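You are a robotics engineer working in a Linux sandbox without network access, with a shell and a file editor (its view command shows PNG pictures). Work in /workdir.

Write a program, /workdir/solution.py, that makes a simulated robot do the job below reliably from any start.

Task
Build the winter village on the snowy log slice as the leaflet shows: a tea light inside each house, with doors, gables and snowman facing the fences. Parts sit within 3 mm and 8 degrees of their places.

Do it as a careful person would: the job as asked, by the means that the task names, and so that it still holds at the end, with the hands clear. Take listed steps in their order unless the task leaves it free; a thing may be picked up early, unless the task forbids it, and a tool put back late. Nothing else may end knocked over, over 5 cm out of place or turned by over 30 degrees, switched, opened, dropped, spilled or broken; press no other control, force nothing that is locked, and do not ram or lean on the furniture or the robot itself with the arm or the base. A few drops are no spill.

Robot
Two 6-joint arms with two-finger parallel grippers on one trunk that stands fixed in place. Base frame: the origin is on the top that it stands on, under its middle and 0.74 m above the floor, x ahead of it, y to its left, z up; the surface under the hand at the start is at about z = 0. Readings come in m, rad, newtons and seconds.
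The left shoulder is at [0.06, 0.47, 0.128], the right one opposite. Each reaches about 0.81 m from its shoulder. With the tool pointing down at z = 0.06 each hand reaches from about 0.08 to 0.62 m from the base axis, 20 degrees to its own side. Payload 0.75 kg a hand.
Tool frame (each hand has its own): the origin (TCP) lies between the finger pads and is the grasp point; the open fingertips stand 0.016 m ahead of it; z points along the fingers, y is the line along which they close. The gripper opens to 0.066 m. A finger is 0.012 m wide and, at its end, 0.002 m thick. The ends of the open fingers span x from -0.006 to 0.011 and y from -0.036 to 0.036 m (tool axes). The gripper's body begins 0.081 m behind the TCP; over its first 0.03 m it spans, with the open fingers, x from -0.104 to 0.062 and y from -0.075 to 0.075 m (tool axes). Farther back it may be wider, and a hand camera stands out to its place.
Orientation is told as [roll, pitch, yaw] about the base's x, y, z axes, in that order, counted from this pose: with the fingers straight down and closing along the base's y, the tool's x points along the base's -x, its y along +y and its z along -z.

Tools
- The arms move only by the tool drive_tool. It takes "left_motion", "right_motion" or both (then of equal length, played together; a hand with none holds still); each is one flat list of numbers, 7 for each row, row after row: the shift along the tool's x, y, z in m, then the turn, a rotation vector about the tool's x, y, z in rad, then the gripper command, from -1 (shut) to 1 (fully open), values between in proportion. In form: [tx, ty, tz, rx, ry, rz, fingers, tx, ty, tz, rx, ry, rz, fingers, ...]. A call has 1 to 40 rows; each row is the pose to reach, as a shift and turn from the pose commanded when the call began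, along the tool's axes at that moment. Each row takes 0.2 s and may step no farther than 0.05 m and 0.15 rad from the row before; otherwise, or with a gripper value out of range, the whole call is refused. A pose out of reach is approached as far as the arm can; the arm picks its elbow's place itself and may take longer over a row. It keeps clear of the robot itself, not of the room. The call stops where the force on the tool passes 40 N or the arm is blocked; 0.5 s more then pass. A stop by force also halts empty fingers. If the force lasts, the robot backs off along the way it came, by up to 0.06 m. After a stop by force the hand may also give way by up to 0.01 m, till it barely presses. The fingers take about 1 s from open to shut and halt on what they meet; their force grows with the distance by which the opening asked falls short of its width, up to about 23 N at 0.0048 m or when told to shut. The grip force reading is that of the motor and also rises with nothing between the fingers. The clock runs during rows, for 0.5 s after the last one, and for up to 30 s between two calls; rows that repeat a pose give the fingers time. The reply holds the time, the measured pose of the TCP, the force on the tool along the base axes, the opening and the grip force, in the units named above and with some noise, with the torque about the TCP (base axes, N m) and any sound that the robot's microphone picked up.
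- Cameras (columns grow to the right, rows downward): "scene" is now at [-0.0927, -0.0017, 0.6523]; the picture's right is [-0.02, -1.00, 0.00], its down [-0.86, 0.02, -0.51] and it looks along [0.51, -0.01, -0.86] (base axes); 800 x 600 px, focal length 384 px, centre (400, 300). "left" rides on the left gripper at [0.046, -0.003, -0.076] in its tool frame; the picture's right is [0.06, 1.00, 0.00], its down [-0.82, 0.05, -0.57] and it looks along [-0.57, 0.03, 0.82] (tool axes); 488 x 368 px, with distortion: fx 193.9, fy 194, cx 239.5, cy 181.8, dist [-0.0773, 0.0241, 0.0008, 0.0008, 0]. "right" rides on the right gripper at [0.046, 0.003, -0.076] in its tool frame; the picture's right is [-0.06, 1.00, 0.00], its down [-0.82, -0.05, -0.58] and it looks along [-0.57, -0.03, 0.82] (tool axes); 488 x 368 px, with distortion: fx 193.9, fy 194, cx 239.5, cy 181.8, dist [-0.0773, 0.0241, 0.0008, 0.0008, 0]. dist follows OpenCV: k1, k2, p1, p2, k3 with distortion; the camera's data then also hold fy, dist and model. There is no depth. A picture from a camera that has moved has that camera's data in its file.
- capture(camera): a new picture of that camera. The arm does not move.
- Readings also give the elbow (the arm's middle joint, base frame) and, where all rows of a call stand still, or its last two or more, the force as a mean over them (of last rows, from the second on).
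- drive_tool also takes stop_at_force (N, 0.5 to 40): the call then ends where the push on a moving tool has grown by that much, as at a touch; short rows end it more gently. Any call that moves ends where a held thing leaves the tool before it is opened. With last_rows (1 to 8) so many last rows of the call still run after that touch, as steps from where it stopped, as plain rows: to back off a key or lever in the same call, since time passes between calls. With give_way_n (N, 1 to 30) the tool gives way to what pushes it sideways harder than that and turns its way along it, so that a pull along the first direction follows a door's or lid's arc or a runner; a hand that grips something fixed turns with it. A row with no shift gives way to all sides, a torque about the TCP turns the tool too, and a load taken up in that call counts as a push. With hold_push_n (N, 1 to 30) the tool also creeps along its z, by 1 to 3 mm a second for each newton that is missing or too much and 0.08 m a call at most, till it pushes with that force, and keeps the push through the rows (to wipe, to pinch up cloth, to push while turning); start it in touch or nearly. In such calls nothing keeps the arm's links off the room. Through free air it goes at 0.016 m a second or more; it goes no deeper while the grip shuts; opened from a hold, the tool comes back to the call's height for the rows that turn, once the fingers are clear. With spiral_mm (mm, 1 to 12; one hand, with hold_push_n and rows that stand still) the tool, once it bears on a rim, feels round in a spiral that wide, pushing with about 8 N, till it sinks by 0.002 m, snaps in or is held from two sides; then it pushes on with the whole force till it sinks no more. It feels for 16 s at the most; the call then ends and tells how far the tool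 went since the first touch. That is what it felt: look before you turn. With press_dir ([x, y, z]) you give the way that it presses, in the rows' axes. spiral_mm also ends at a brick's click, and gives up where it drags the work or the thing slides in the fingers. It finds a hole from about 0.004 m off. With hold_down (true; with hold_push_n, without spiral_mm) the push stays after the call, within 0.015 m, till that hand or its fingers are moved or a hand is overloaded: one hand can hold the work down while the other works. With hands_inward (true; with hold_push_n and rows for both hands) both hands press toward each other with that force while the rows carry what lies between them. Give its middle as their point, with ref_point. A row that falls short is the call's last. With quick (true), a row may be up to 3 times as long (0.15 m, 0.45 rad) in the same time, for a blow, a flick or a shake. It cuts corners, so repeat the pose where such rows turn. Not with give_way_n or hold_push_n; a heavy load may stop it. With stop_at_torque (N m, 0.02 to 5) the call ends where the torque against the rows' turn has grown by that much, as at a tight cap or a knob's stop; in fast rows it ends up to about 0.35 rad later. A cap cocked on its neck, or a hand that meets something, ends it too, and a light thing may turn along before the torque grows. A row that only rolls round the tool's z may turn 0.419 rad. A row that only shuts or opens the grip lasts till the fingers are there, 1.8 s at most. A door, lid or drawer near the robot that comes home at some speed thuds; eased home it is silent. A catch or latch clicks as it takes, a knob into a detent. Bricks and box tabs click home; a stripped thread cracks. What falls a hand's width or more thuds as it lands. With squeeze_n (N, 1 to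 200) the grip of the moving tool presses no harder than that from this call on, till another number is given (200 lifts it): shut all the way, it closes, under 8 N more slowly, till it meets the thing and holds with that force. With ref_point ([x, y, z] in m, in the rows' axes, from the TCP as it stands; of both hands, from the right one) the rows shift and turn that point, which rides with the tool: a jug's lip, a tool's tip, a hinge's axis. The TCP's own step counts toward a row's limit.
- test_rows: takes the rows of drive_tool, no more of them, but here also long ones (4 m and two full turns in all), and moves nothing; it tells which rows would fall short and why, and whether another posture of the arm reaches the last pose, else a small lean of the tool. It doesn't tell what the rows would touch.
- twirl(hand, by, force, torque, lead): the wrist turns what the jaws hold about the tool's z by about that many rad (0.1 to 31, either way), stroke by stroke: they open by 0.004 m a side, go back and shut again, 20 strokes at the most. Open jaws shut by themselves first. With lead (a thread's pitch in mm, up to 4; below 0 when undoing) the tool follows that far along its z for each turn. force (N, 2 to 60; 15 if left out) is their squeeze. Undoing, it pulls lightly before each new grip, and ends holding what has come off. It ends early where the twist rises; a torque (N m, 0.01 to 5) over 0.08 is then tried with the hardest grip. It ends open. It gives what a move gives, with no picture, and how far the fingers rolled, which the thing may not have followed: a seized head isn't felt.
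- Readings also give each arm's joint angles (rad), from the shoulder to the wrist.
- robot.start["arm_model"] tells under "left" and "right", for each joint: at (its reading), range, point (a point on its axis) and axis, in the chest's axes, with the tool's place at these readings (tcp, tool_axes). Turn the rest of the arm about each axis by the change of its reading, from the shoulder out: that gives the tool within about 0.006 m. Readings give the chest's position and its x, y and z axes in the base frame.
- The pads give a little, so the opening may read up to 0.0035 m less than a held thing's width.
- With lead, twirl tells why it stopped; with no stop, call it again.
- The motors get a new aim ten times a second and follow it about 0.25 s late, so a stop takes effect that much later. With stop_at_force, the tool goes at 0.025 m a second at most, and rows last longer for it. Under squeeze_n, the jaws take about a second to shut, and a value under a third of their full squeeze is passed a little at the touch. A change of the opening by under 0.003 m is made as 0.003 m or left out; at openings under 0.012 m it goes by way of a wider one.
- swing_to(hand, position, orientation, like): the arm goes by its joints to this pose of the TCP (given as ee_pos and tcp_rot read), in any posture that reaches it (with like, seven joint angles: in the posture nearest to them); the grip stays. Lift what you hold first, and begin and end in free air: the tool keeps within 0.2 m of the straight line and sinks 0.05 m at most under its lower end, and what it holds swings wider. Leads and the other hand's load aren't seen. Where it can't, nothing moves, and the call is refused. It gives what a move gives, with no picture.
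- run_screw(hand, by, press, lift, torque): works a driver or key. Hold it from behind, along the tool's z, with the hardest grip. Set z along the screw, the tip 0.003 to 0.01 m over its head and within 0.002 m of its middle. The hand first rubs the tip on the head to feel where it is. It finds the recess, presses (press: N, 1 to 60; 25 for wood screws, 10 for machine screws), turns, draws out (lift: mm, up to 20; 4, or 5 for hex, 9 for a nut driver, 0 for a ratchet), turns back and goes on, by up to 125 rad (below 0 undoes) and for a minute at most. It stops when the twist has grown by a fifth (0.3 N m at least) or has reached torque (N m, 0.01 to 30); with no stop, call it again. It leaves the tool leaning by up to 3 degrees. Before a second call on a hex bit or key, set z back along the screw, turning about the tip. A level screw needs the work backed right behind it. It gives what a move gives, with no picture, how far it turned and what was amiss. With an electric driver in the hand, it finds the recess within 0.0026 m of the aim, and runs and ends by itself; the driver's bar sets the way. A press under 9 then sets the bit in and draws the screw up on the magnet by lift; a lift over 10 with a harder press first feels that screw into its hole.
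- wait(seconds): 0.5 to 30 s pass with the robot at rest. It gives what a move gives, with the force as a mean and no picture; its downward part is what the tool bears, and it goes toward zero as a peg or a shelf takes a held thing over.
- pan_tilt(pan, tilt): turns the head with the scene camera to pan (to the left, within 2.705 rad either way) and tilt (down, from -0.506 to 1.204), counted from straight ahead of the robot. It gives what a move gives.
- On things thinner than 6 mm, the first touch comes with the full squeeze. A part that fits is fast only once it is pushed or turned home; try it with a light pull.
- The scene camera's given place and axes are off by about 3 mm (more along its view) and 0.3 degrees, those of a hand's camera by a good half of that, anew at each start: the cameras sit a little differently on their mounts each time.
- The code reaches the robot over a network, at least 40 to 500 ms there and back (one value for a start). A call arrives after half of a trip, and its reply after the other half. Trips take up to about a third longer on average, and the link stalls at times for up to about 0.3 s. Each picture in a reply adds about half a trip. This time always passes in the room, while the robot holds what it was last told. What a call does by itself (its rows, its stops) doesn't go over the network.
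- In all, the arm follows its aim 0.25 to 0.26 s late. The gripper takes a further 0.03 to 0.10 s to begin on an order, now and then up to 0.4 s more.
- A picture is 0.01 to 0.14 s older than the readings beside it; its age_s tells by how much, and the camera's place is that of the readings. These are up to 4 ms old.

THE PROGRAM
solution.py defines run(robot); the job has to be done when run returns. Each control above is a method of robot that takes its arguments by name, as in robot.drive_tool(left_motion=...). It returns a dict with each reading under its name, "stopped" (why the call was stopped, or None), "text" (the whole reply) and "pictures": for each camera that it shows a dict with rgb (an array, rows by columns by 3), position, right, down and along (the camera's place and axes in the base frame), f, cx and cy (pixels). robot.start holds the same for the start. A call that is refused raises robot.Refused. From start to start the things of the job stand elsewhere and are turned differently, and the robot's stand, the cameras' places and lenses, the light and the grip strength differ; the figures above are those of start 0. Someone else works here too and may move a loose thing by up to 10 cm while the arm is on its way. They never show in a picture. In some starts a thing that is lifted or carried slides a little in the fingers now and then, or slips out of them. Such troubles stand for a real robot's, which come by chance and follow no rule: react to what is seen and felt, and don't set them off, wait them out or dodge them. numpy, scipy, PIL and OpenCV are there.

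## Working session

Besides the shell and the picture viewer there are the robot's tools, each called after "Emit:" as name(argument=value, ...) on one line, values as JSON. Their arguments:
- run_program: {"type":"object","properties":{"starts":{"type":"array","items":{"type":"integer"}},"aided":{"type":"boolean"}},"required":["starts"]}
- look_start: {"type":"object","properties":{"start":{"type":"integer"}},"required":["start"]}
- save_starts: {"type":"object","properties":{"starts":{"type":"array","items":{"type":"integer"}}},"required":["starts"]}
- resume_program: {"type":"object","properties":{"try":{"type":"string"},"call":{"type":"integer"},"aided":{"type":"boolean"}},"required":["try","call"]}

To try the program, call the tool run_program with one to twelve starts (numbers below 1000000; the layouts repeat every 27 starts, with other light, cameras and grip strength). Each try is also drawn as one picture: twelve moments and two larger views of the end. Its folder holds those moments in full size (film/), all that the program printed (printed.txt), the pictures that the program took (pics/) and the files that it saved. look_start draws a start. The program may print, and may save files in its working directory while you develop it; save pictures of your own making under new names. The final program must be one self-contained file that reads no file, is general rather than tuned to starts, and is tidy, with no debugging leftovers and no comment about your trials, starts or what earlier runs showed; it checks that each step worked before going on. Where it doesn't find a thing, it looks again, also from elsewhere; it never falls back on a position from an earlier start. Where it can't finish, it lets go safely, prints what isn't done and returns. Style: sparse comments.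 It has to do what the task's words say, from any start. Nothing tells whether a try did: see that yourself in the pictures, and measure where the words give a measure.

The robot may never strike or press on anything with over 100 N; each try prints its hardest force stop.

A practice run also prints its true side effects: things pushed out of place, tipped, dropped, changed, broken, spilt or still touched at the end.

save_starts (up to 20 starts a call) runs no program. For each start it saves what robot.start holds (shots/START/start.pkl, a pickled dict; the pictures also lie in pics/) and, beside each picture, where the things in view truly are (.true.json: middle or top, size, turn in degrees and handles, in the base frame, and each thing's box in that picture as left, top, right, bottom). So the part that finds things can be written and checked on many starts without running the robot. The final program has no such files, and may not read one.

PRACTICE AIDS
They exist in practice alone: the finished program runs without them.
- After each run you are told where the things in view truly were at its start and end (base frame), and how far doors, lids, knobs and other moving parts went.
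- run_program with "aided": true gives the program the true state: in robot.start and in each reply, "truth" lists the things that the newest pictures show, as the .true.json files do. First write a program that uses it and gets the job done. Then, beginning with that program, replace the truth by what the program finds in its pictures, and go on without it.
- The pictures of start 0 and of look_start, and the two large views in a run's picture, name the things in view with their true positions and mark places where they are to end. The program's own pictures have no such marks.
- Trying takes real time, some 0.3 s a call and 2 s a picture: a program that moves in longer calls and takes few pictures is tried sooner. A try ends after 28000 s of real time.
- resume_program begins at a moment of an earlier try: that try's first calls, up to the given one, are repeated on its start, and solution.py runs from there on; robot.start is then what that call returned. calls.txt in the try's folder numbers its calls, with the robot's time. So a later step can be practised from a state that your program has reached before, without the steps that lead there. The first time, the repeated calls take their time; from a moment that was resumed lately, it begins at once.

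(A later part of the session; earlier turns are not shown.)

```bash
cd /workdir; cat > tab.py <<'E'
import json,sys,glob,collections
D=collections.defaultdict(list)
for s in range(0,31):
    seen={}
    for c in ['scene','left','right']:
        for t in json.load(open(f'shots/{s}/pics/000_{c}.true.json'))['things']:
            k=(t['name'],tuple(t.get('centre',t.get('top',[]))))
            seen[k]=t
    for k,t in sorted(seen.items()):
        D[t['name']].append((s,t))
for n,l in D.items():
    print(n,len(l),l[0][1]['size'])
    print('   '+' | '.join(f"{s}:{t['centre'][0]*1000:.0f},{t['centre'][1]*1000:.0f},{t['centre'][2]*1000:.0f} y{t['yaw']:.0f}"+(f" T{t['tilt']}" if t['tilt'] else '') for s,t in l))
E
python3 tab.py
python3 -c "
import cv2
im=cv2.imread('shots/1/pics/000_scene.png')
cv2.imwrite('/tmp/a.png',cv2.resize(im[110:400,220:620],None,fx=4,fy=4,interpolation=cv2.INTER_CUBIC))
"
```

```text
battery tea light 93 [0.035, 0.035, 0.036]
   0:114,342,18 y79 | 0:126,177,18 y-27 | 0:175,70,30 y-87 | 1:115,244,18 y-9 | 1:132,323,18 y-25 | 1:237,293,30 y27 | 2:169,302,30 y-168 | 2:184,49,30 y-108 | 2:188,-45,30 y10 | 3:127,173,18 y-149 | 3:140,275,18 y149 | 3:199,419,18 y119 | 4:131,297,18 y23 | 4:177,0,30 y-18 | 4:209,269,30 y-179 | 5:127,252,18 y149 | 5:206,396,30 y132 | 5:235,242,30 y-92 | 6:120,137,18 y115 | 6:145,-22,24 y-36 T31 | 6:218,383,30 y5 | 7:146,312,24 y150 T35 | 7:180,2,30 y-119 | 7:242,381,30 y160 | 8:178,279,30 y169 | 8:188,391,30 y42 | 8:264,433,17 y179 T90 | 9:170,-75,30 y79 | 9:170,312,30 y22 | 9:242,268,30 y-70 | 10:164,23,30 y-66 | 10:166,189,30 y-120 | 10:192,363,30 y145 | 11:134,201,18 y-112 | 11:143,328,24 y-68 T27 | 11:163,129,30 y16 | 12:118,299,18 y61 | 12:144,-74,24 y-135 T29 | 12:144,24,24 y-97 T29 | 13:146,113,24 y-176 T37 | 13:204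,418,23 y108 T25 | 13:208,208,30 y148 | 14:146,207,24 y-168 T38 | 14:207,339,30 y-87 | 14:265,269,30 y-7 | 15:127,336,18 y-6 | 15:144,243,24 y-59 T28 | 15:145,73,24 y-71 T32 | 16:142,160,23 y-150 T26 | 16:143,359,24 y85 T28 | 16:248,235,30 y-171 | 17:143,263,24 y49 T28 | 17:163,78,30 y16 | 17:223,383,30 y-60 | 18:131,190,18 y95 | 18:174,109,30 y95 | 18:177,317,30 y-91 | 19:123,169,18 y-100 | 19:177,60,30 y-35 | 19:188,324,30 y-122 | 20:180,360,30 y-140 | 20:185,139,30 y95 | 20:260,309,30 y-174 | 21:130,266,18 y142 | 21:137,134,18 y101 | 21:221,416,24 y87 T29 | 22:144,199,24 y106 T29 | 22:176,258,30 y28 | 22:200,377,30 y120 | 23:135,335,18 y117 | 23:143,159,24 y64 T27 | 23:161,218,30 y28 | 24:144,140,24 y82 T29 | 24:216,397,30 y19 | 24:242,191,30 y92 | 25:135,331,18 y-6 | 25:169,191,30 y24 | 25:195,264,30 y99 | 26:145,196,24 y29 T37 | 26:223,407,24 y-5 T28 | 26:243,285,30 y88 | 27:114,342,18 y79 | 27:126,177,18 y-27 | 27:175,70,30 y-87 | 28:115,244,18 y-9 | 28:132,323,18 y-25 | 28:237,293,30 y27 | 29:169,302,30 y-168 | 29:184,49,30 y-108 | 29:188,-45,30 y10 | 30:127,173,18 y-149 | 30:140,275,18 y149 | 30:199,419,18 y119
blue cottage 31 [0.048, 0.048, 0.046]
   0:398,387,35 y152 | 1:272,362,35 y131 | 2:351,347,35 y-30 | 3:286,344,35 y105 | 4:295,340,35 y-154 | 5:333,384,35 y54 | 6:286,346,35 y-113 | 7:320,355,35 y-82 | 8:353,357,35 y77 | 9:479,362,35 y103 | 10:292,382,35 y139 | 11:333,372,35 y54 | 12:356,351,35 y167 | 13:329,412,32 y137 T19 | 14:307,398,35 y-64 | 15:294,345,35 y-95 | 16:301,379,35 y134 | 17:278,311,35 y65 | 18:339,392,35 y55 | 19:281,315,35 y-132 | 20:337,349,35 y-148 | 21:371,354,35 y-123 | 22:336,365,35 y-3 | 23:304,374,35 y-127 | 24:294,417,31 y39 T16 | 25:288,387,35 y35 | 26:319,346,35 y-82 | 27:398,387,35 y152 | 28:272,362,35 y131 | 29:351,347,35 y-30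 | 30:286,344,35 y105
blue gabled roof 31 [0.058, 0.051, 0.04]
   0:307,-419,26 y176 T23 | 1:304,-392,32 y174 | 2:307,-415,28 y131 T20 | 3:348,-331,32 y88 | 4:320,-355,32 y-10 | 5:320,-355,32 y-10 | 6:289,-391,32 y-92 | 7:288,-415,27 y-68 T22 | 8:274,-366,32 y133 | 9:303,-382,32 y97 | 10:301,-334,32 y155 | 11:307,-399,32 y66 | 12:313,-385,32 y-137 | 13:269,-416,27 y-98 T31 | 14:320,-414,28 y164 T23 | 15:279,-359,32 y7 | 16:288,-377,32 y-61 | 17:271,-348,32 y140 | 18:333,-321,32 y84 | 19:302,-387,32 y94 | 20:351,-364,32 y111 | 21:280,-348,32 y0 | 22:289,-369,32 y63 | 23:320,-355,32 y-10 | 24:320,-355,32 y-10 | 25:320,-355,32 y-10 | 26:284,-386,32 y115 | 27:307,-419,26 y176 T23 | 28:304,-392,32 y174 | 29:307,-415,28 y131 T20 | 30:348,-331,32 y88
clock tower 31 [0.026, 0.026, 0.091]
   0:375,197,58 y140 | 1:423,197,58 y-90 | 2:425,195,58 y-90 | 3:446,182,58 y168 | 4:385,187,58 y-61 | 5:425,195,58 y-90 | 6:398,183,58 y176 | 7:425,195,58 y-90 | 8:425,195,58 y-90 | 9:346,193,58 y-23 | 10:386,207,58 y85 | 11:425,195,58 y-90 | 12:425,195,58 y-90 | 13:425,195,58 y-90 | 14:422,215,58 y-105 | 15:363,190,58 y22 | 16:425,195,58 y-90 | 17:425,195,58 y-90 | 18:419,218,58 y-108 | 19:425,195,58 y-90 | 20:349,187,58 y-4 | 21:358,218,58 y89 | 22:425,195,58 y-90 | 23:443,186,58 y-15 | 24:372,199,58 y-60 | 25:363,192,58 y123 | 26:424,186,58 y-90 | 27:375,197,58 y140 | 28:423,197,58 y-90 | 29:425,195,58 y-90 | 30:446,182,58 y168
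green village fir 62 [0.036, 0.036, 0.085]
   0:310,205,55 y-90 | 0:320,275,55 y-90 | 1:308,207,55 y-90 | 1:475,385,55 y-138 | 2:269,189,55 y85 | 2:291,268,55 y-165 | 3:278,270,55 y-67 | 3:348,200,55 y-105 | 4:310,205,55 y-90 | 4:320,275,55 y-90 | 5:300,305,55 y153 | 5:310,205,55 y-90 | 6:293,266,55 y-8 | 6:342,212,55 y-97 | 7:271,282,55 y-22 | 7:360,208,55 y-29 | 8:289,282,55 y-104 | 8:360,203,55 y98 | 9:277,367,55 y94 | 9:283,198,55 y167 | 10:310,205,55 y-90 | 10:434,281,55 y21 | 11:275,266,55 y-135 | 11:280,201,55 y9 | 12:287,277,55 y55 | 12:310,205,55 y-90 | 13:277,212,55 y-135 | 13:320,275,55 y-90 | 14:351,193,55 y175 | 14:396,300,55 y94 | 15:310,205,55 y-90 | 15:375,286,55 y-9 | 16:310,205,55 y-90 | 16:364,244,55 y91 | 17:280,218,55 y-57 | 17:600,240,14 y91 T104 | 18:310,205,55 y-90 | 18:378,312,55 y-111 | 19:276,206,55 y-96 | 19:358,283,55 y-177 | 20:282,205,55 y162 | 20:378,267,55 y-79 | 21:320,275,55 y-90 | 21:435,212,55 y-127 | 22:276,395,55 y103 | 22:310,205,55 y-90 | 23:293,260,55 y-175 | 23:310,205,55 y-90 | 24:310,205,55 y-90 | 24:453,338,55 y2 | 25:310,205,55 y-90 | 25:320,275,55 y-90 | 26:319,266,55 y-90 | 26:335,185,55 y-120 | 27:310,205,55 y-90 | 27:320,275,55 y-90 | 28:308,207,55 y-90 | 28:475,385,55 y-138 | 29:269,189,55 y85 | 29:291,268,55 y-165 | 30:278,270,55 y-67 | 30:348,200,55 y-105
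picket fence 32 [0.056, 0.004, 0.034]
   0:210,-255,29 y-90 | 1:209,-253,29 y-90 | 2:210,-255,29 y-90 | 3:210,-255,29 y-90 | 4:210,-255,29 y-90 | 5:210,-255,29 y-90 | 6:210,-255,29 y-90 | 7:210,-255,29 y-90 | 8:210,-255,29 y-90 | 9:210,-255,29 y-90 | 10:210,-255,29 y-90 | 11:210,-345,29 y-90 | 11:210,-255,29 y-90 | 12:210,-255,29 y-90 | 13:210,-255,29 y-90 | 14:210,-255,29 y-90 | 15:210,-255,29 y-90 | 16:210,-255,29 y-90 | 17:210,-255,29 y-90 | 18:210,-255,29 y-90 | 19:210,-255,29 y-90 | 20:210,-255,29 y-90 | 21:210,-255,29 y-90 | 22:210,-255,29 y-90 | 23:210,-255,29 y-90 | 24:210,-255,29 y-90 | 25:210,-255,29 y-90 | 26:209,-264,29 y-90 | 27:210,-255,29 y-90 | 28:209,-253,29 y-90 | 29:210,-255,29 y-90 | 30:210,-255,29 y-90
red cottage 31 [0.048, 0.048, 0.046]
   0:498,368,32 y-108 T33 | 1:396,389,35 y77 | 2:449,378,35 y17 | 3:458,354,35 y-24 | 4:489,393,31 y85 T15 | 5:380,250,35 y167 | 6:475,375,35 y141 | 7:473,375,35 y-35 | 8:495,351,32 y148 T17 | 9:403,388,35 y55 | 10:400,359,35 y-66 | 11:498,362,31 y-42 T16 | 12:478,407,30 y166 T15 | 13:430,377,35 y-104 | 14:400,418,30 y1 T21 | 15:382,353,35 y13 | 16:432,383,35 y5 | 17:403,390,35 y-169 | 18:428,421,30 y121 T15 | 19:502,382,31 y-64 T26 | 20:423,397,35 y179 | 21:458,416,31 y-25 T17 | 22:479,372,35 y-107 | 23:392,355,35 y17 | 24:386,367,35 y6 | 25:473,396,31 y70 T17 | 26:400,294,35 y85 | 27:498,368,32 y-108 T33 | 28:396,389,35 y77 | 29:449,378,35 y17 | 30:458,354,35 y-24
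red gabled roof 30 [0.058, 0.051, 0.04]
   0:469,-420,26 y72 T29 | 1:390,-364,32 y159 | 2:467,-381,32 y-104 | 3:451,-353,32 y-91 | 4:440,-418,26 y-97 T27 | 5:440,-371,32 y68 | 6:406,-376,32 y-59 | 7:463,-371,32 y-18 | 8:464,-367,32 y42 | 9:449,-349,32 y-53 | 10:448,-421,26 y-84 T23 | 12:420,-355,32 y-85 | 13:420,-355,32 y-85 | 14:432,-360,32 y-165 | 15:471,-418,26 y98 T25 | 16:448,-417,26 y-2 T25 | 17:381,-411,29 y-117 T26 | 18:420,-355,32 y-85 | 19:390,-392,32 y73 | 20:491,-319,29 y-36 T24 | 21:464,-377,32 y-174 | 22:498,-351,26 y-175 T26 | 23:417,-420,27 y-155 T32 | 24:449,-417,26 y-93 T26 | 25:432,-349,32 y167 | 26:459,-382,32 y20 | 27:469,-420,26 y72 T29 | 28:390,-364,32 y159 | 29:467,-381,32 y-104 | 30:451,-353,32 y-91
snowy log slice 31 [0.31, 0.22, 0.03]
   0:330,0,27 y-90 | 1:329,2,27 y-90 | 2:330,0,27 y-90 | 3:330,0,27 y-90 | 4:330,0,27 y-90 | 5:330,0,27 y-90 | 6:330,0,27 y-90 | 7:330,0,27 y-90 | 8:330,0,27 y-90 | 9:330,0,27 y-90 | 10:330,0,27 y-90 | 11:330,0,27 y-90 | 12:330,0,27 y-90 | 13:330,0,27 y-90 | 14:330,0,27 y-90 | 15:330,0,27 y-90 | 16:330,0,27 y-90 | 17:330,0,27 y-90 | 18:330,0,27 y-90 | 19:330,0,27 y-90 | 20:330,0,27 y-90 | 21:330,0,27 y-90 | 22:330,0,27 y-90 | 23:330,0,27 y-90 | 24:330,0,27 y-90 | 25:330,0,27 y-90 | 26:329,-9,27 y-90 | 27:330,0,27 y-90 | 28:329,2,27 y-90 | 29:330,0,27 y-90 | 30:330,0,27 y-90
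teal village fir 31 [0.029, 0.029, 0.062]
   0:578,-294,12 y84 T106 | 1:280,-285,43 y17 | 2:383,-336,43 y5 | 3:320,-270,43 y-90 | 4:293,-280,43 y-31 | 5:320,-270,43 y-90 | 6:359,-274,43 y0 | 7:326,-304,43 y71 | 8:320,-270,43 y-90 | 9:362,-349,43 y109 | 10:395,-242,43 y-122 | 11:284,-296,43 y169 | 12:370,-263,43 y-44 | 13:565,-338,12 y-104 T106 | 14:312,-304,43 y113 | 15:367,-384,43 y-30 | 16:276,-292,43 y-140 | 17:347,-316,43 y-133 | 18:489,-352,31 y-29 | 19:344,-297,43 y57 | 20:283,-269,43 y-157 | 21:287,-264,43 y107 | 22:283,-291,43 y42 | 23:456,-335,43 y163 | 24:285,-260,43 y-54 | 25:280,-251,43 y90 | 26:489,-275,31 y-125 | 27:578,-294,12 y84 T106 | 28:280,-285,43 y17 | 29:383,-336,43 y5 | 30:320,-270,43 y-90
tower spire 31 [0.029, 0.029, 0.057]
   0:282,-193,41 y-84 | 1:362,-192,41 y-165 | 2:430,-185,41 y-70 | 3:449,-192,41 y-86 | 4:386,-190,41 y-94 | 5:418,-188,41 y-130 | 6:396,-182,41 y3 | 7:365,-189,41 y-156 | 8:397,-201,41 y-14 | 9:430,-185,41 y-70 | 10:382,-186,41 y-174 | 11:430,-185,41 y-70 | 12:400,-188,41 y-24 | 13:380,-200,41 y-65 | 14:384,-189,41 y-13 | 15:278,-190,41 y-162 | 16:430,-185,41 y-70 | 17:430,-185,41 y-70 | 18:373,-188,41 y-138 | 19:423,-204,41 y-92 | 20:430,-185,41 y-70 | 21:430,-185,41 y-70 | 22:430,-185,41 y-70 | 23:430,-185,41 y-70 | 24:277,-196,41 y-117 | 25:369,-184,41 y-7 | 26:429,-194,41 y-70 | 27:282,-193,41 y-84 | 28:362,-192,41 y-165 | 29:430,-185,41 y-70 | 30:449,-192,41 y-86
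white chapel 31 [0.048, 0.048, 0.046]
   0:300,389,35 y158 | 1:392,299,35 y14 | 2:475,261,35 y127 | 3:420,272,35 y-170 | 4:395,304,35 y101 | 5:468,261,35 y-99 | 6:420,272,35 y-170 | 7:450,253,35 y111 | 8:502,251,30 y-169 T21 | 9:461,272,35 y-142 | 10:491,364,32 y127 T19 | 11:398,277,35 y136 | 12:403,277,35 y74 | 13:386,272,35 y-158 | 14:468,308,35 y175 | 15:467,286,35 y-148 | 16:450,252,35 y-84 | 17:394,268,35 y53 | 18:460,291,35 y97 | 19:406,366,35 y-131 | 20:440,276,35 y-83 | 21:400,281,35 y-180 | 22:420,272,35 y-170 | 23:533,307,24 y-13 T90 | 24:433,253,35 y74 | 25:453,266,35 y117 | 26:495,262,31 y-10 T20 | 27:300,389,35 y158 | 28:392,299,35 y14 | 29:475,261,35 y127 | 30:420,272,35 y-170
white gabled roof 31 [0.058, 0.051, 0.04]
   0:371,-247,32 y-90 | 1:419,-263,32 y-100 | 2:420,-265,32 y-100 | 3:420,-265,32 y-100 | 4:404,-316,32 y-114 | 5:420,-265,32 y-100 | 6:420,-265,32 y-100 | 7:383,-420,27 y-155 T32 | 8:479,-264,32 y-144 | 9:420,-265,32 y-100 | 10:458,-286,32 y-88 | 11:420,-265,32 y-100 | 12:450,-285,32 y-3 | 13:390,-267,32 y95 | 14:433,-274,32 y-85 | 15:402,-275,32 y102 | 16:385,-262,32 y-60 | 17:420,-265,32 y-100 | 18:420,-265,32 y-100 | 19:420,-265,32 y-100 | 20:380,-276,32 y-74 | 21:394,-248,32 y-164 | 22:388,-264,32 y27 | 23:455,-261,32 y54 | 24:367,-275,32 y20 T2 | 25:420,-265,32 y-100 | 26:415,-262,32 y-149 | 27:371,-247,32 y-90 | 28:419,-263,32 y-100 | 29:420,-265,32 y-100 | 30:420,-265,32 y-100
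```

View /tmp/a.png

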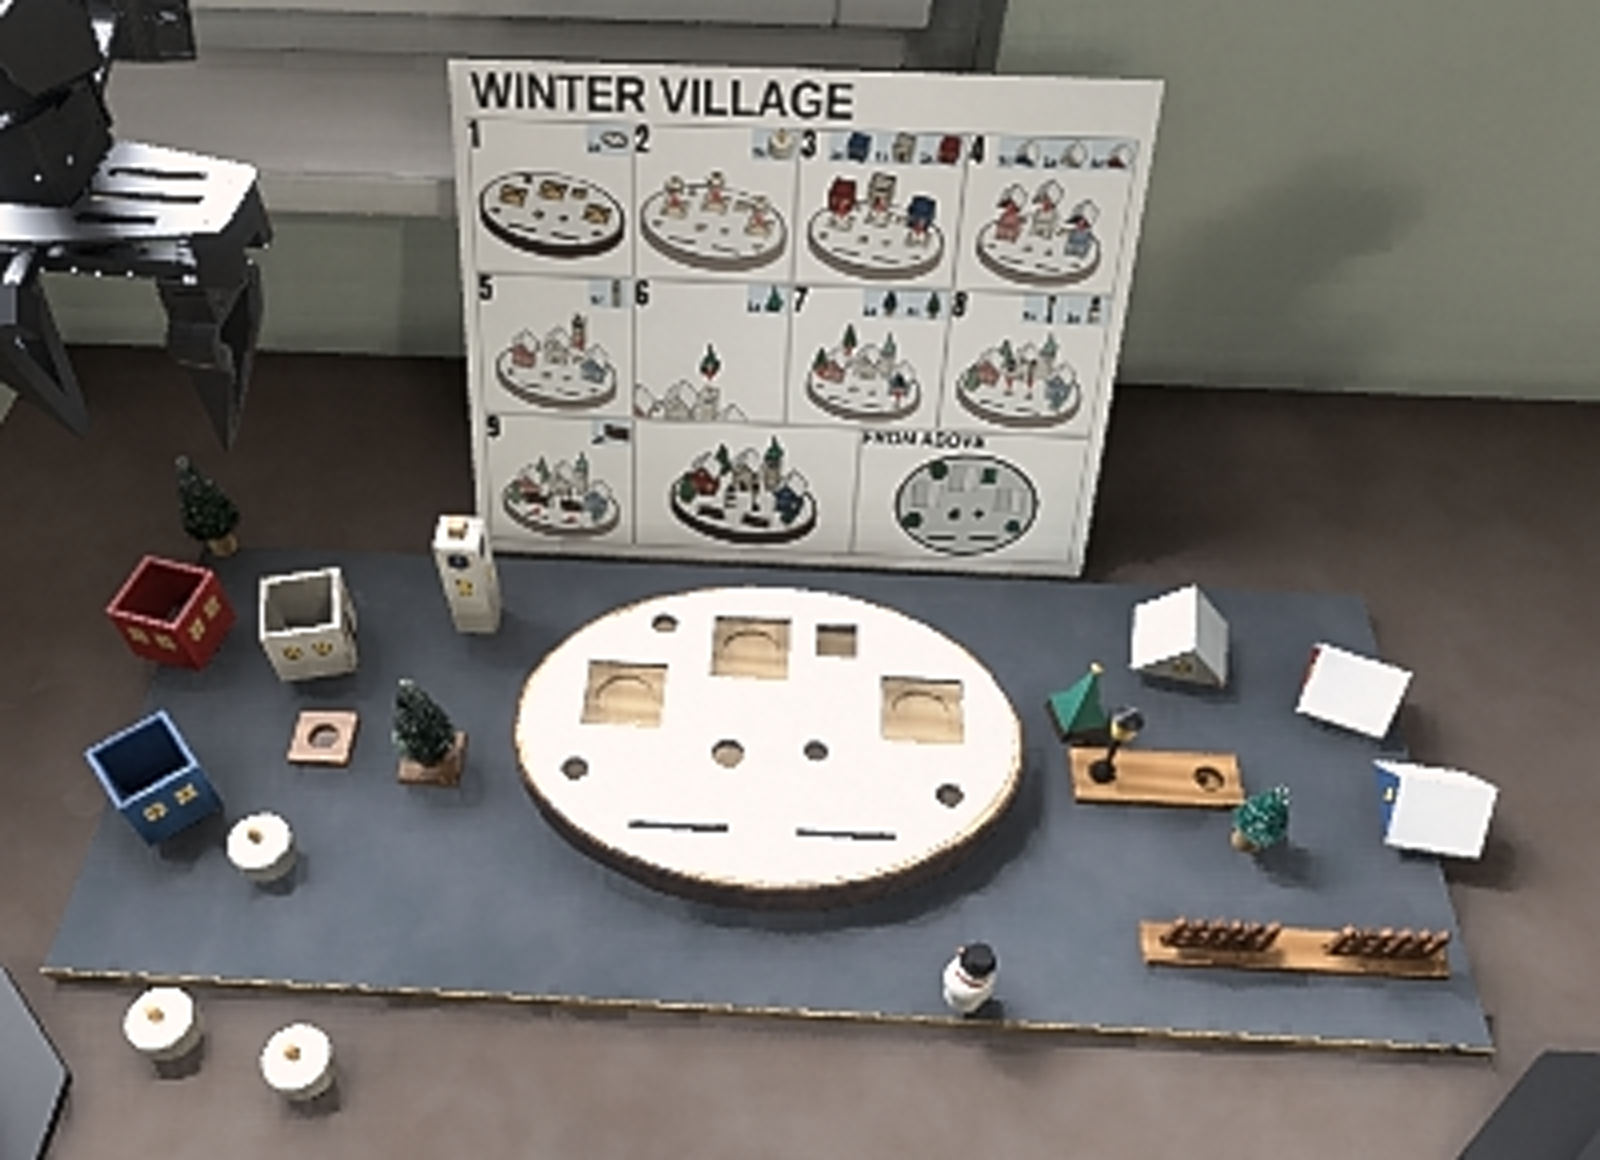

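```bash
cd /workdir; python3 -c "
import cv2,numpy as np
for k in range(3):
    ims=[]
    for s in range(9*k,9*k+9):
        im=cv2.imread(f'shots/{s}/pics/000_scene.png')[50:450,120:700].copy()
        cv2.putText(im,str(s),(5,25),0,0.9,(0,255,255),2)
        ims.append(im)
    cv2.imwrite(f'/tmp/m{k}.png',np.vstack([np.hstack(ims[i*3:i*3+3]) for i in range(3)]))
"
```

```text
(no output)
```

View /tmp/m0.png

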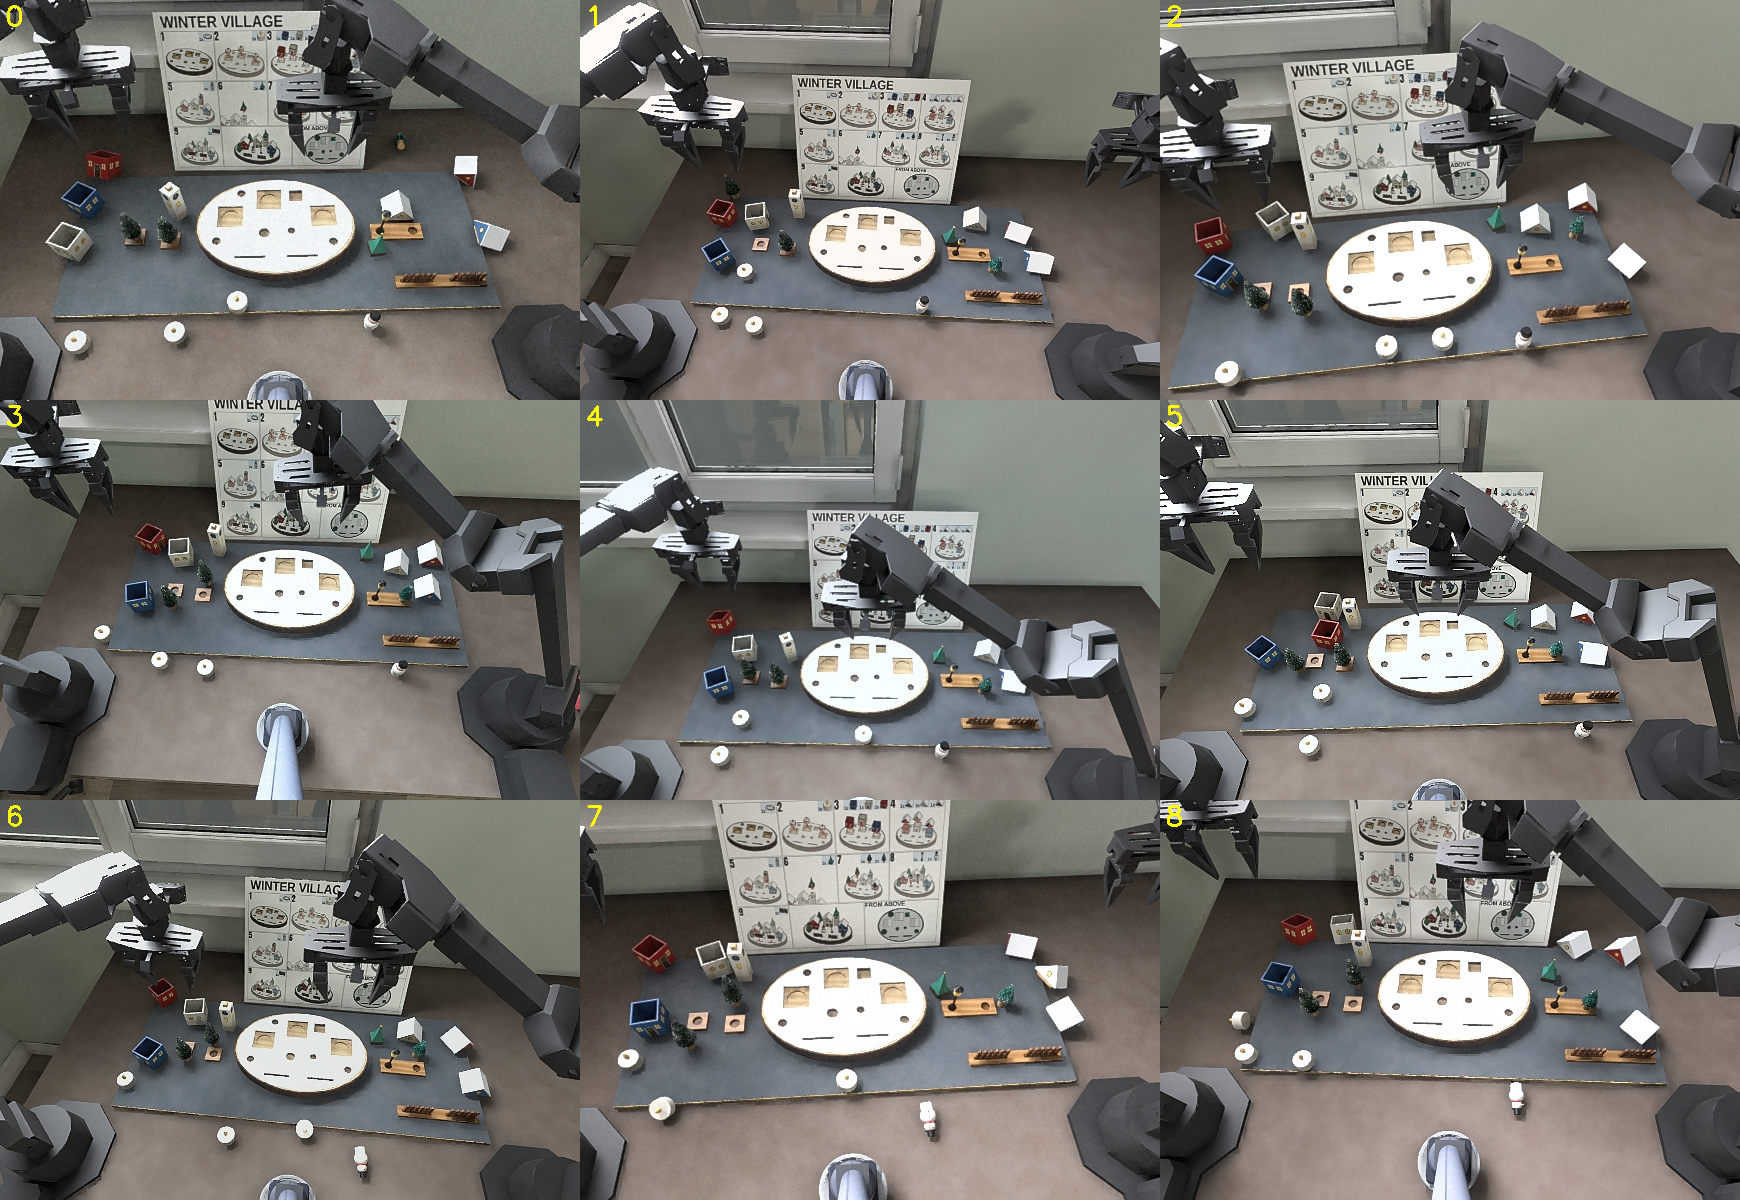

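View /tmp/m1.png

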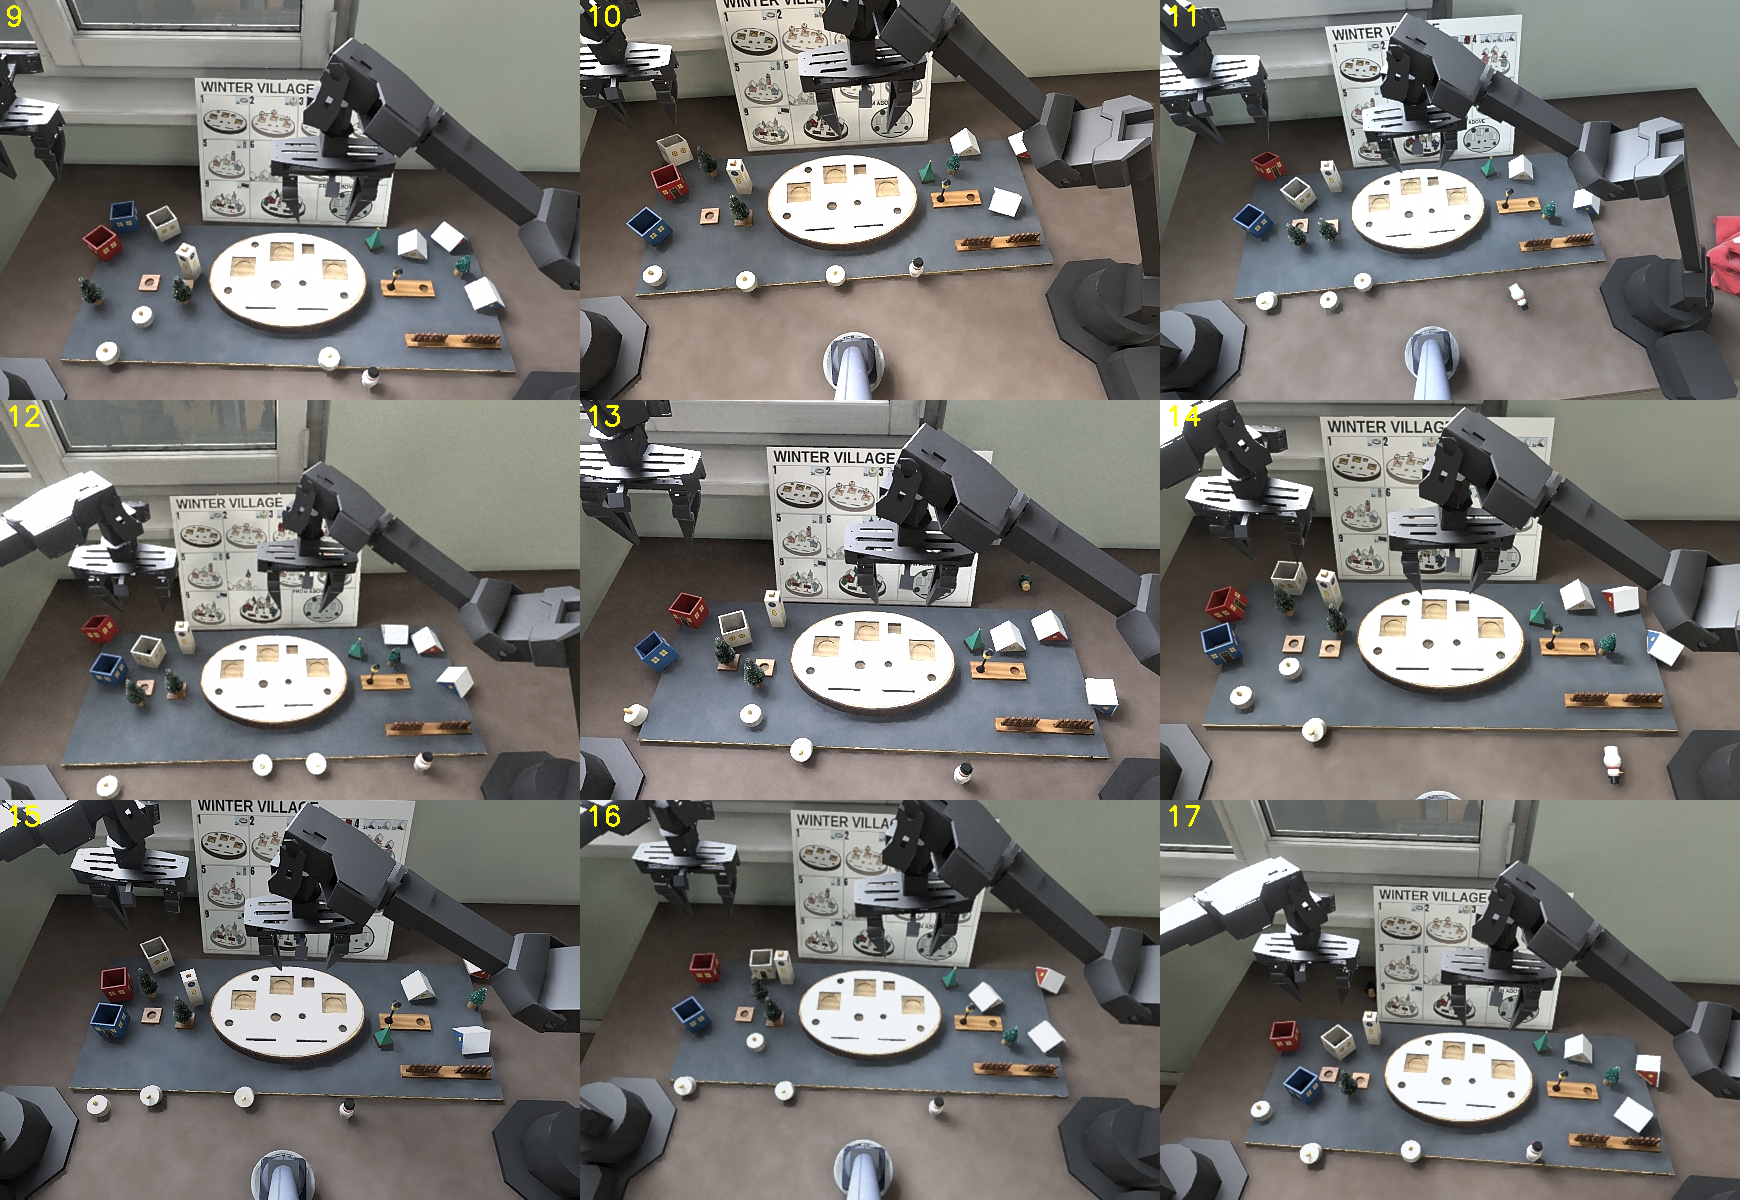

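View /tmp/m2.png

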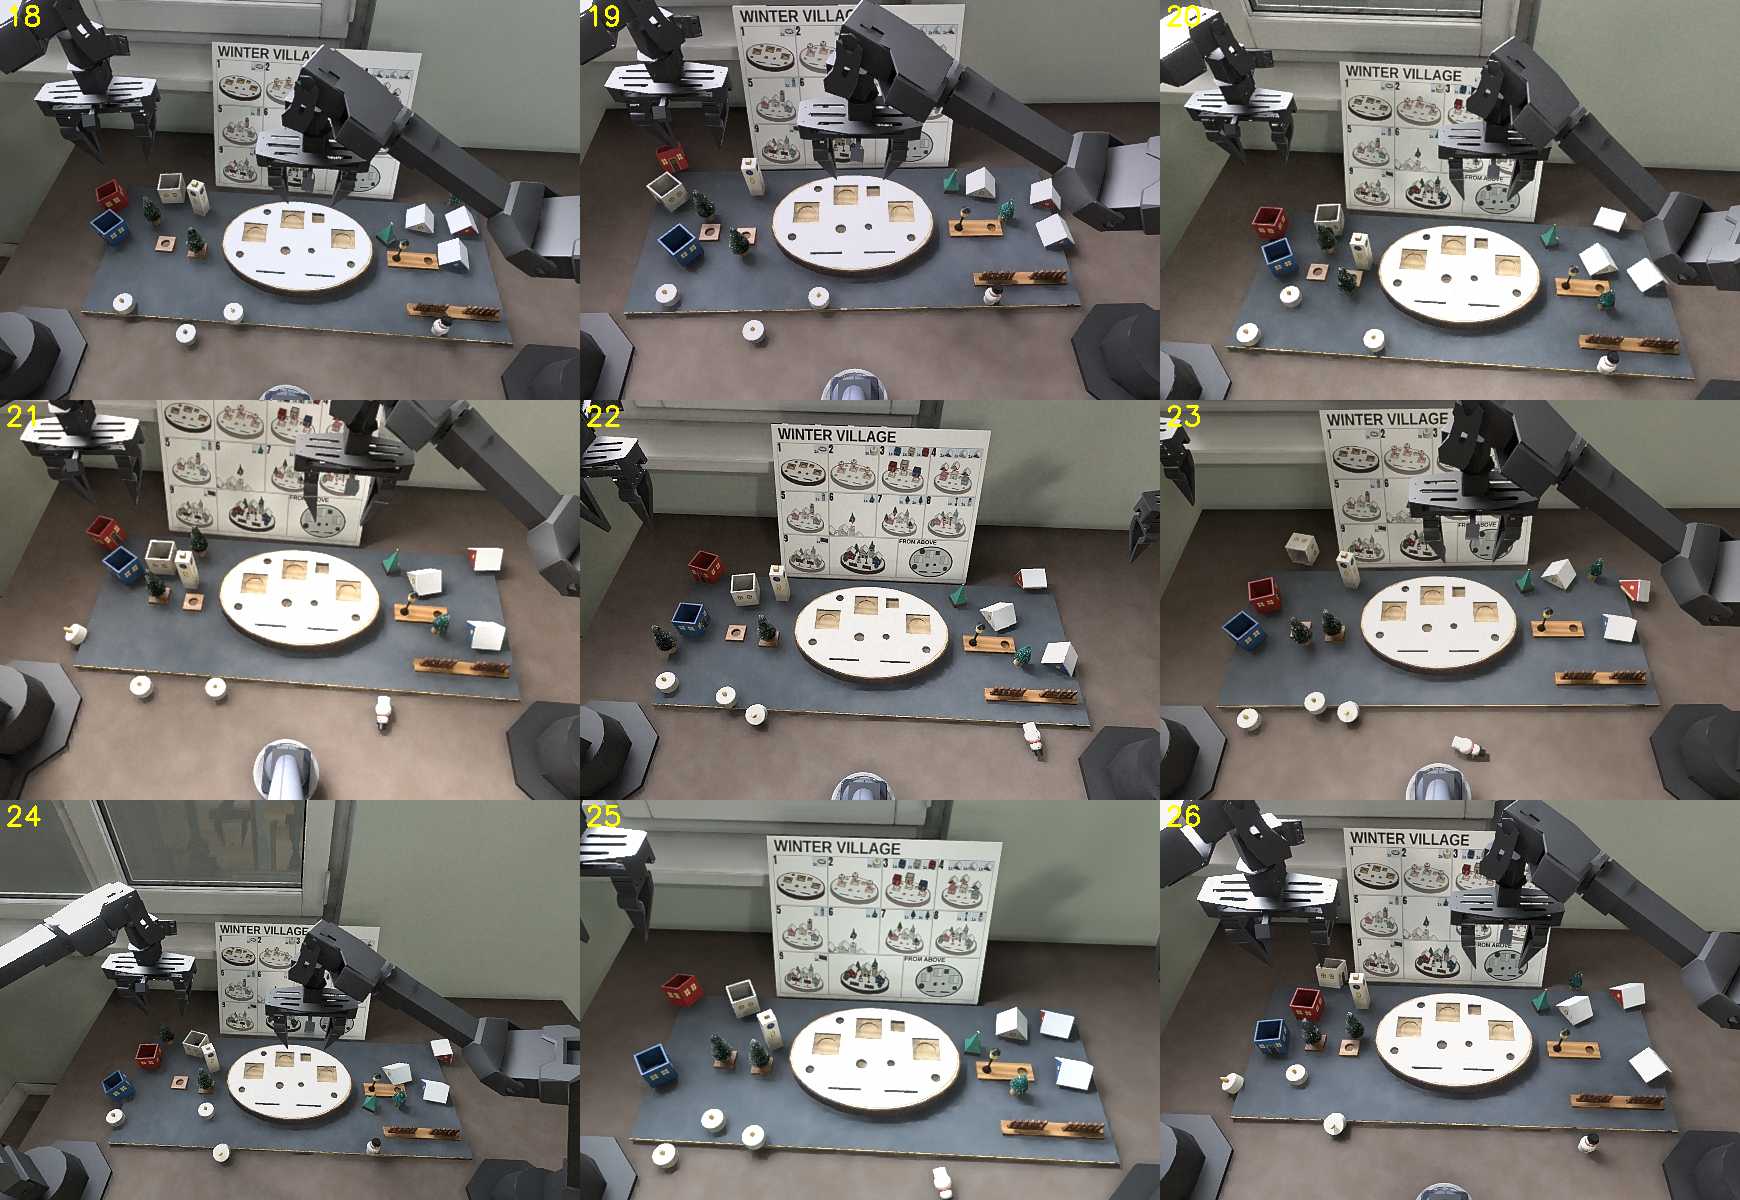

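```bash
cd /workdir; cat > solution.py <<'E'
import os, sys, time, pickle
import numpy as np
from scipy.spatial.transform import Rotation as Rot
R0=np.diag([-1.,1,-1])
def rot(rpy): return Rot.from_euler('xyz',rpy).as_matrix()@R0
def run(robot):
    print(os.getcwd(), os.listdir('.'), os.cpu_count(), sys.version, os.path.exists('/workdir/shots'))
    print([a for a in dir(robot) if not a.startswith('_')])
    t=time.time()
    def show(n,r):
        print('-----',n,round(time.time()-t,2), list(r['pictures'].keys()) if r.get('pictures') else None); print(r['text']); 
    r=robot.drive_tool(left_motion=[0,0,0,0,0,0,1]); show('still',r)
    print(r.keys())
    r=robot.drive_tool(left_motion=[0,0,0.02,0,0,0,1]); show('down',r)
    r=robot.swing_to(hand='left',position=[0.3,0.0,0.22],orientation=[0,0,0]); show('swing',r)
    r=robot.capture(camera='left'); show('cap',r)
    print(r.get('truth'))
    r=robot.capture(camera='scene'); 
    r=robot.swing_to(hand='left',position=[0.36,0.0,0.15],orientation=[0,0,0]); show('swing',r)
    r=robot.capture(camera='left')
    r=robot.swing_to(hand='left',position=[0.29,0.0,0.17],orientation=[0,0.6,0]); show('swing',r)
    r=robot.capture(camera='left')
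    r=robot.capture(camera='scene'); 
    r=robot.swing_to(hand='left',position=[0.42,0.05,0.17],orientation=[0,-0.6,0]); show('swing',r)
    r=robot.capture(camera='left')
    r=robot.test_rows(left_motion=[0,0,0.5,0,0,0,1]); show('test',r); print(r)
E
```

```text
(no output)
```

Emit:
run_program(starts=[1], aided=true)

```text
start 1: the program crashed; ended at 5 s after 8 calls; force stops 0; side effects: none; picture: runs/004_start1/film.png
truly, at the start (base frame, m): snowy log slice middle [0.329, 0.002, 0.027], turned -90.0 degrees; battery tea light middle [0.132, 0.323, 0.018], turned -25.0 degrees; red cottage middle [0.396, 0.389, 0.035], turned 77.0 degrees; red gabled roof middle [0.39, -0.364, 0.032], turned 159.0 degrees; battery tea light middle [0.115, 0.244, 0.018], turned -9.0 degrees; white chapel middle [0.392, 0.299, 0.035], turned 14.0 degrees; white gabled roof middle [0.419, -0.263, 0.032], turned -100.0 degrees; battery tea light middle [0.237, 0.293, 0.03], turned 27.0 degrees; blue cottage middle [0.272, 0.362, 0.035], turned 131.0 degrees; blue gabled roof middle [0.304, -0.392, 0.032], turned 174.0 degrees; clock tower middle [0.423, 0.197, 0.058], turned -90.0 degrees; tower spire middle [0.362, -0.192, 0.041], turned -165.0 degrees; green village fir middle [0.475, 0.385, 0.055], turned -138.0 degrees; green village fir middle [0.308, 0.207, 0.055], turned -90.0 degrees; teal village fir middle [0.28, -0.285, 0.043], turned 17.0 degrees; picket fence middle [0.209, -0.253, 0.029], turned -90.0 degrees
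truly, at the end (base frame, m): snowy log slice middle [0.329, 0.002, 0.027], turned -90.0 degrees; battery tea light middle [0.132, 0.323, 0.018], turned -25.0 degrees; red gabled roof middle [0.39, -0.364, 0.032], turned 159.0 degrees; battery tea light middle [0.115, 0.244, 0.018], turned -9.0 degrees; white chapel middle [0.392, 0.299, 0.035], turned 14.0 degrees; white gabled roof middle [0.419, -0.263, 0.032], turned -100.0 degrees; battery tea light middle [0.237, 0.293, 0.03], turned 27.0 degrees; blue cottage middle [0.272, 0.362, 0.035], turned 131.0 degrees; blue gabled roof middle [0.304, -0.392, 0.032], turned 174.0 degrees; clock tower middle [0.423, 0.197, 0.058], turned -90.0 degrees; tower spire middle [0.362, -0.192, 0.041], turned -165.0 degrees; green village fir middle [0.308, 0.207, 0.055], turned -90.0 degrees; teal village fir middle [0.28, -0.285, 0.043], turned 17.0 degrees; picket fence middle [0.209, -0.253, 0.029], turned -90.0 degrees; picket fence middle [0.209, -0.343, 0.029], turned -90.0 degrees; little snowman middle [0.174, -0.113, 0.04], turned 129.0 degrees
e': [0.048, 0.048, 0.046], 'yaw': 131.0, 'tilt': 0, 'foot_top_z': [0.012, 0.058]}, {'name': 'blue gabled roof', 'centre': [0.304, -0.392, 0.032], 'size': [0.058, 0.051, 0.04], 'yaw': 174.0, 'tilt': 0, 'foot_top_z': [0.012, 0.052]}, {'name': 'clock tower', 'centre': [0.423, 0.197, 0.058], 'size': [0.026, 0.026, 0.091], 'yaw': -90.0, 'tilt': 0, 'foot_top_z': [0.012, 0.103]}, {'name': 'tower spire', 'centre': [0.362, -0.192, 0.041], 'size': [0.029, 0.029, 0.057], 'yaw': -165.0, 'tilt': 0, 'foot_top_z': [0.012, 0.069]}, {'name': 'green village fir', 'centre': [0.475, 0.385, 0.055], 'size': [0.036, 0.036, 0.085], 'yaw': -138.0, 'tilt': 0, 'foot_top_z': [0.012, 0.097]}, {'name': 'green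 village fir', 'centre': [0.308, 0.207, 0.055], 'size': [0.036, 0.036, 0.085], 'yaw': -90.0, 'tilt': 0, 'foot_top_z': [0.012, 0.097]}, {'name': 'teal village fir', 'centre': [0.28, -0.285, 0.043], 'size': [0.029, 0.029, 0.062], 'yaw': 17.0, 'tilt': 0, 'foot_top_z': [0.012, 0.074]}, {'name': 'picket fence', 'centre': [0.209, -0.253, 0.029], 'size': [0.056, 0.004, 0.034], 'yaw': -90.0, 'tilt': 0, 'foot_top_z': [0.012, 0.046]}]
----- swing 4.23 None
time_s: 5.2
left_ee_pos: [0.3585, 0.0002, 0.1473]
left_tcp_rot: [0.007, 0.002, 0.001]
left_wrist_force: [1.0, -0.3, 1.3]
left_torque: [0.08, 0.07, 0.01]
left_grip_width: 0.066
left_grip_force: 0.0
left_joint angles: [1.005, 0.859, 0.0, 0.482, -0.002, 1.808, 1.005]
left_elbow: [0.2029, 0.245, 0.279]
right_ee_pos: [0.3952, -0.4699, 0.2036]
right_tcp_rot: [-0.004, 0.012, 0.0]
right_wrist_force: [0.6, 0.4, 0.1]
right_torque: [-0.02, 0.04, 0.02]
right_grip_width: 0.066
right_grip_force: 0.0
right_joint angles: [0.002, -0.068, 0.0, 1.733, -0.003, 1.491, 0.002]
right_elbow: [0.0989, -0.47, 0.431]
chest position: [0.0001, -0.0001, 0.1281]
chest axes: [[1.0, 0.0, 0.0], [0.0, 1.0, 0.0], [0.0, 0.0, 1.0]]
head pan, tilt: [0.058, 0.997]
Traceback (most recent call last):
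  File "solution.py", line 21, in run
    r=robot.swing_to(hand='left',position=[0.29,0.0,0.17],orientation=[0,0.6,0]); show('swing',r)
Refused: it found no way there; nothing moved
```

```bash
cd /workdir; ls -R runs/004_start1; cut -c1-600 runs/004_start1/printed.txt | grep -v -E "^(right_|chest|head)" | head -70; cat runs/004_start1/calls.txt
```

```text
runs/004_start1:
calls.txt
film
film.png
pics
printed.txt
solution.py

runs/004_start1/film:
00_0s.png
01_0s.png
02_0s.png
03_4s.png
04_4s.png
05_4s.png
06_4s.png
07_4s.png
08_4s.png
09_5s.png
10_5s.png
11_5s.png

runs/004_start1/pics:
000_left.json
000_left.png
000_right.json
000_right.png
000_scene.json
000_scene.png
004_left.json
004_left.png
005_scene.json
005_scene.png
007_left.json
007_left.png
/workdir/runs/004_start1 ['.link', 'solution.py', 'printed.txt', 'pics'] 2 3.13.15 (main, Aug  5 2026, 12:25:43) [GCC 15.3.0] True
['Refused', 'start']
----- still 0.58 None
time_s: 0.9
left_ee_pos: [0.3137, 0.2777, 0.2879]
left_tcp_rot: [0.007, 0.007, 0.0]
left_wrist_force: [-0.4, 0.6, -0.3]
left_mean force: [-0.64, 0.9, -0.68]
left_torque: [-0.06, -0.09, 0.01]
left_grip_width: 0.066
left_grip_force: 0.1
left_joint angles: [0.649, -0.113, 0.0, 1.501, -0.002, 1.765, 0.648]
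left_elbow: [0.0799, 0.4547, 0.4329]
left joints allow a turn about the tool's z of: [3.665, -2.269]
dict_keys(['stopped', 'text', 'time_s', 'left_ee_pos', 'left_tcp_rot', 'left_wrist_force', 'left_mean force', 'left_torque', 'left_grip_width', 'left_grip_force', 'left_joint angles', 'left_elbow', 'right_ee_pos', 'right_tcp_rot', 'right_wrist_force', 'right_mean force', 'right_torque', 'right_grip_width', 'right_grip_force', 'right_joint angles', 'right_elbow', "left joints allow a turn about the tool's z of", 'chest position', 'chest axes', 'head pan, tilt', 'truth', 'pictures'])
----- down 1.09 None
time_s: 1.8
left_ee_pos: [0.3147, 0.277, 0.2676]
left_tcp_rot: [0.012, 0.014, 0.0]
left_wrist_force: [1.4, -1.3, 2.2]
left_torque: [0.05, 0.11, 0.01]
left_grip_width: 0.066
left_grip_force: 0.1
left_joint angles: [0.649, -0.113, 0.0, 1.569, -0.002, 1.705, 0.648]
left_elbow: [0.0799, 0.4547, 0.4329]
left joints allow a turn about the tool's z of: [3.665, -2.269]
----- swing 2.44 None
time_s: 3.9
left_ee_pos: [0.3015, 0.001, 0.2132]
left_tcp_rot: [0.013, 0.004, 0.0]
left_wrist_force: [-2.9, 5.4, -3.3]
left_torque: [-0.07, -0.06, 0.01]
left_grip_width: 0.066
left_grip_force: 0.1
left_joint angles: [1.096, 0.764, 0.0, 0.431, -0.003, 1.958, 1.094]
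left_elbow: [0.1739, 0.247, 0.303]
----- cap 2.92 ['left']
taken
[{'name': 'snowy log slice', 'centre': [0.329, 0.002, 0.027], 'size': [0.31, 0.22, 0.03], 'yaw': -90.0, 'tilt': 0, 'foot_top_z': [0.012, 0.042]}, {'name': 'battery tea light', 'centre': [0.132, 0.323, 0.018], 'size': [0.035, 0.035, 0.036], 'yaw': -25.0, 'tilt': 0, 'foot_top_z': [0.0, 0.036]}, {'name': 'red cottage', 'centre': [0.396, 0.389, 0.035], 'size': [0.048, 0.048, 0.046], 'yaw': 77.0, 'tilt': 0, 'foot_top_z': [0.012, 0.058]}, {'name': 'red gabled roof', 'centre': [0.39, -0.364, 0.032], 'size': [0.058, 0.051, 0.04], 'yaw': 159.0, 'tilt': 0, 'foot_top_z': [0.012, 0.052]}, {'name': 'batter
----- swing 4.23 None
time_s: 5.2
left_ee_pos: [0.3585, 0.0002, 0.1473]
left_tcp_rot: [0.007, 0.002, 0.001]
left_wrist_force: [1.0, -0.3, 1.3]
left_torque: [0.08, 0.07, 0.01]
left_grip_width: 0.066
left_grip_force: 0.0
left_joint angles: [1.005, 0.859, 0.0, 0.482, -0.002, 1.808, 1.005]
left_elbow: [0.2029, 0.245, 0.279]
Traceback (most recent call last):
  File "solution.py", line 21, in run
    r=robot.swing_to(hand='left',position=[0.29,0.0,0.17],orientation=[0,0.6,0]); show('swing',r)
Refused: it found no way there; nothing moved
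1 0.9 s drive_tool
2 1.8 s drive_tool
3 3.9 s swing_to
4 4.0 s capture
5 4.1 s capture
6 5.2 s swing_to
7 5.3 s capture
```

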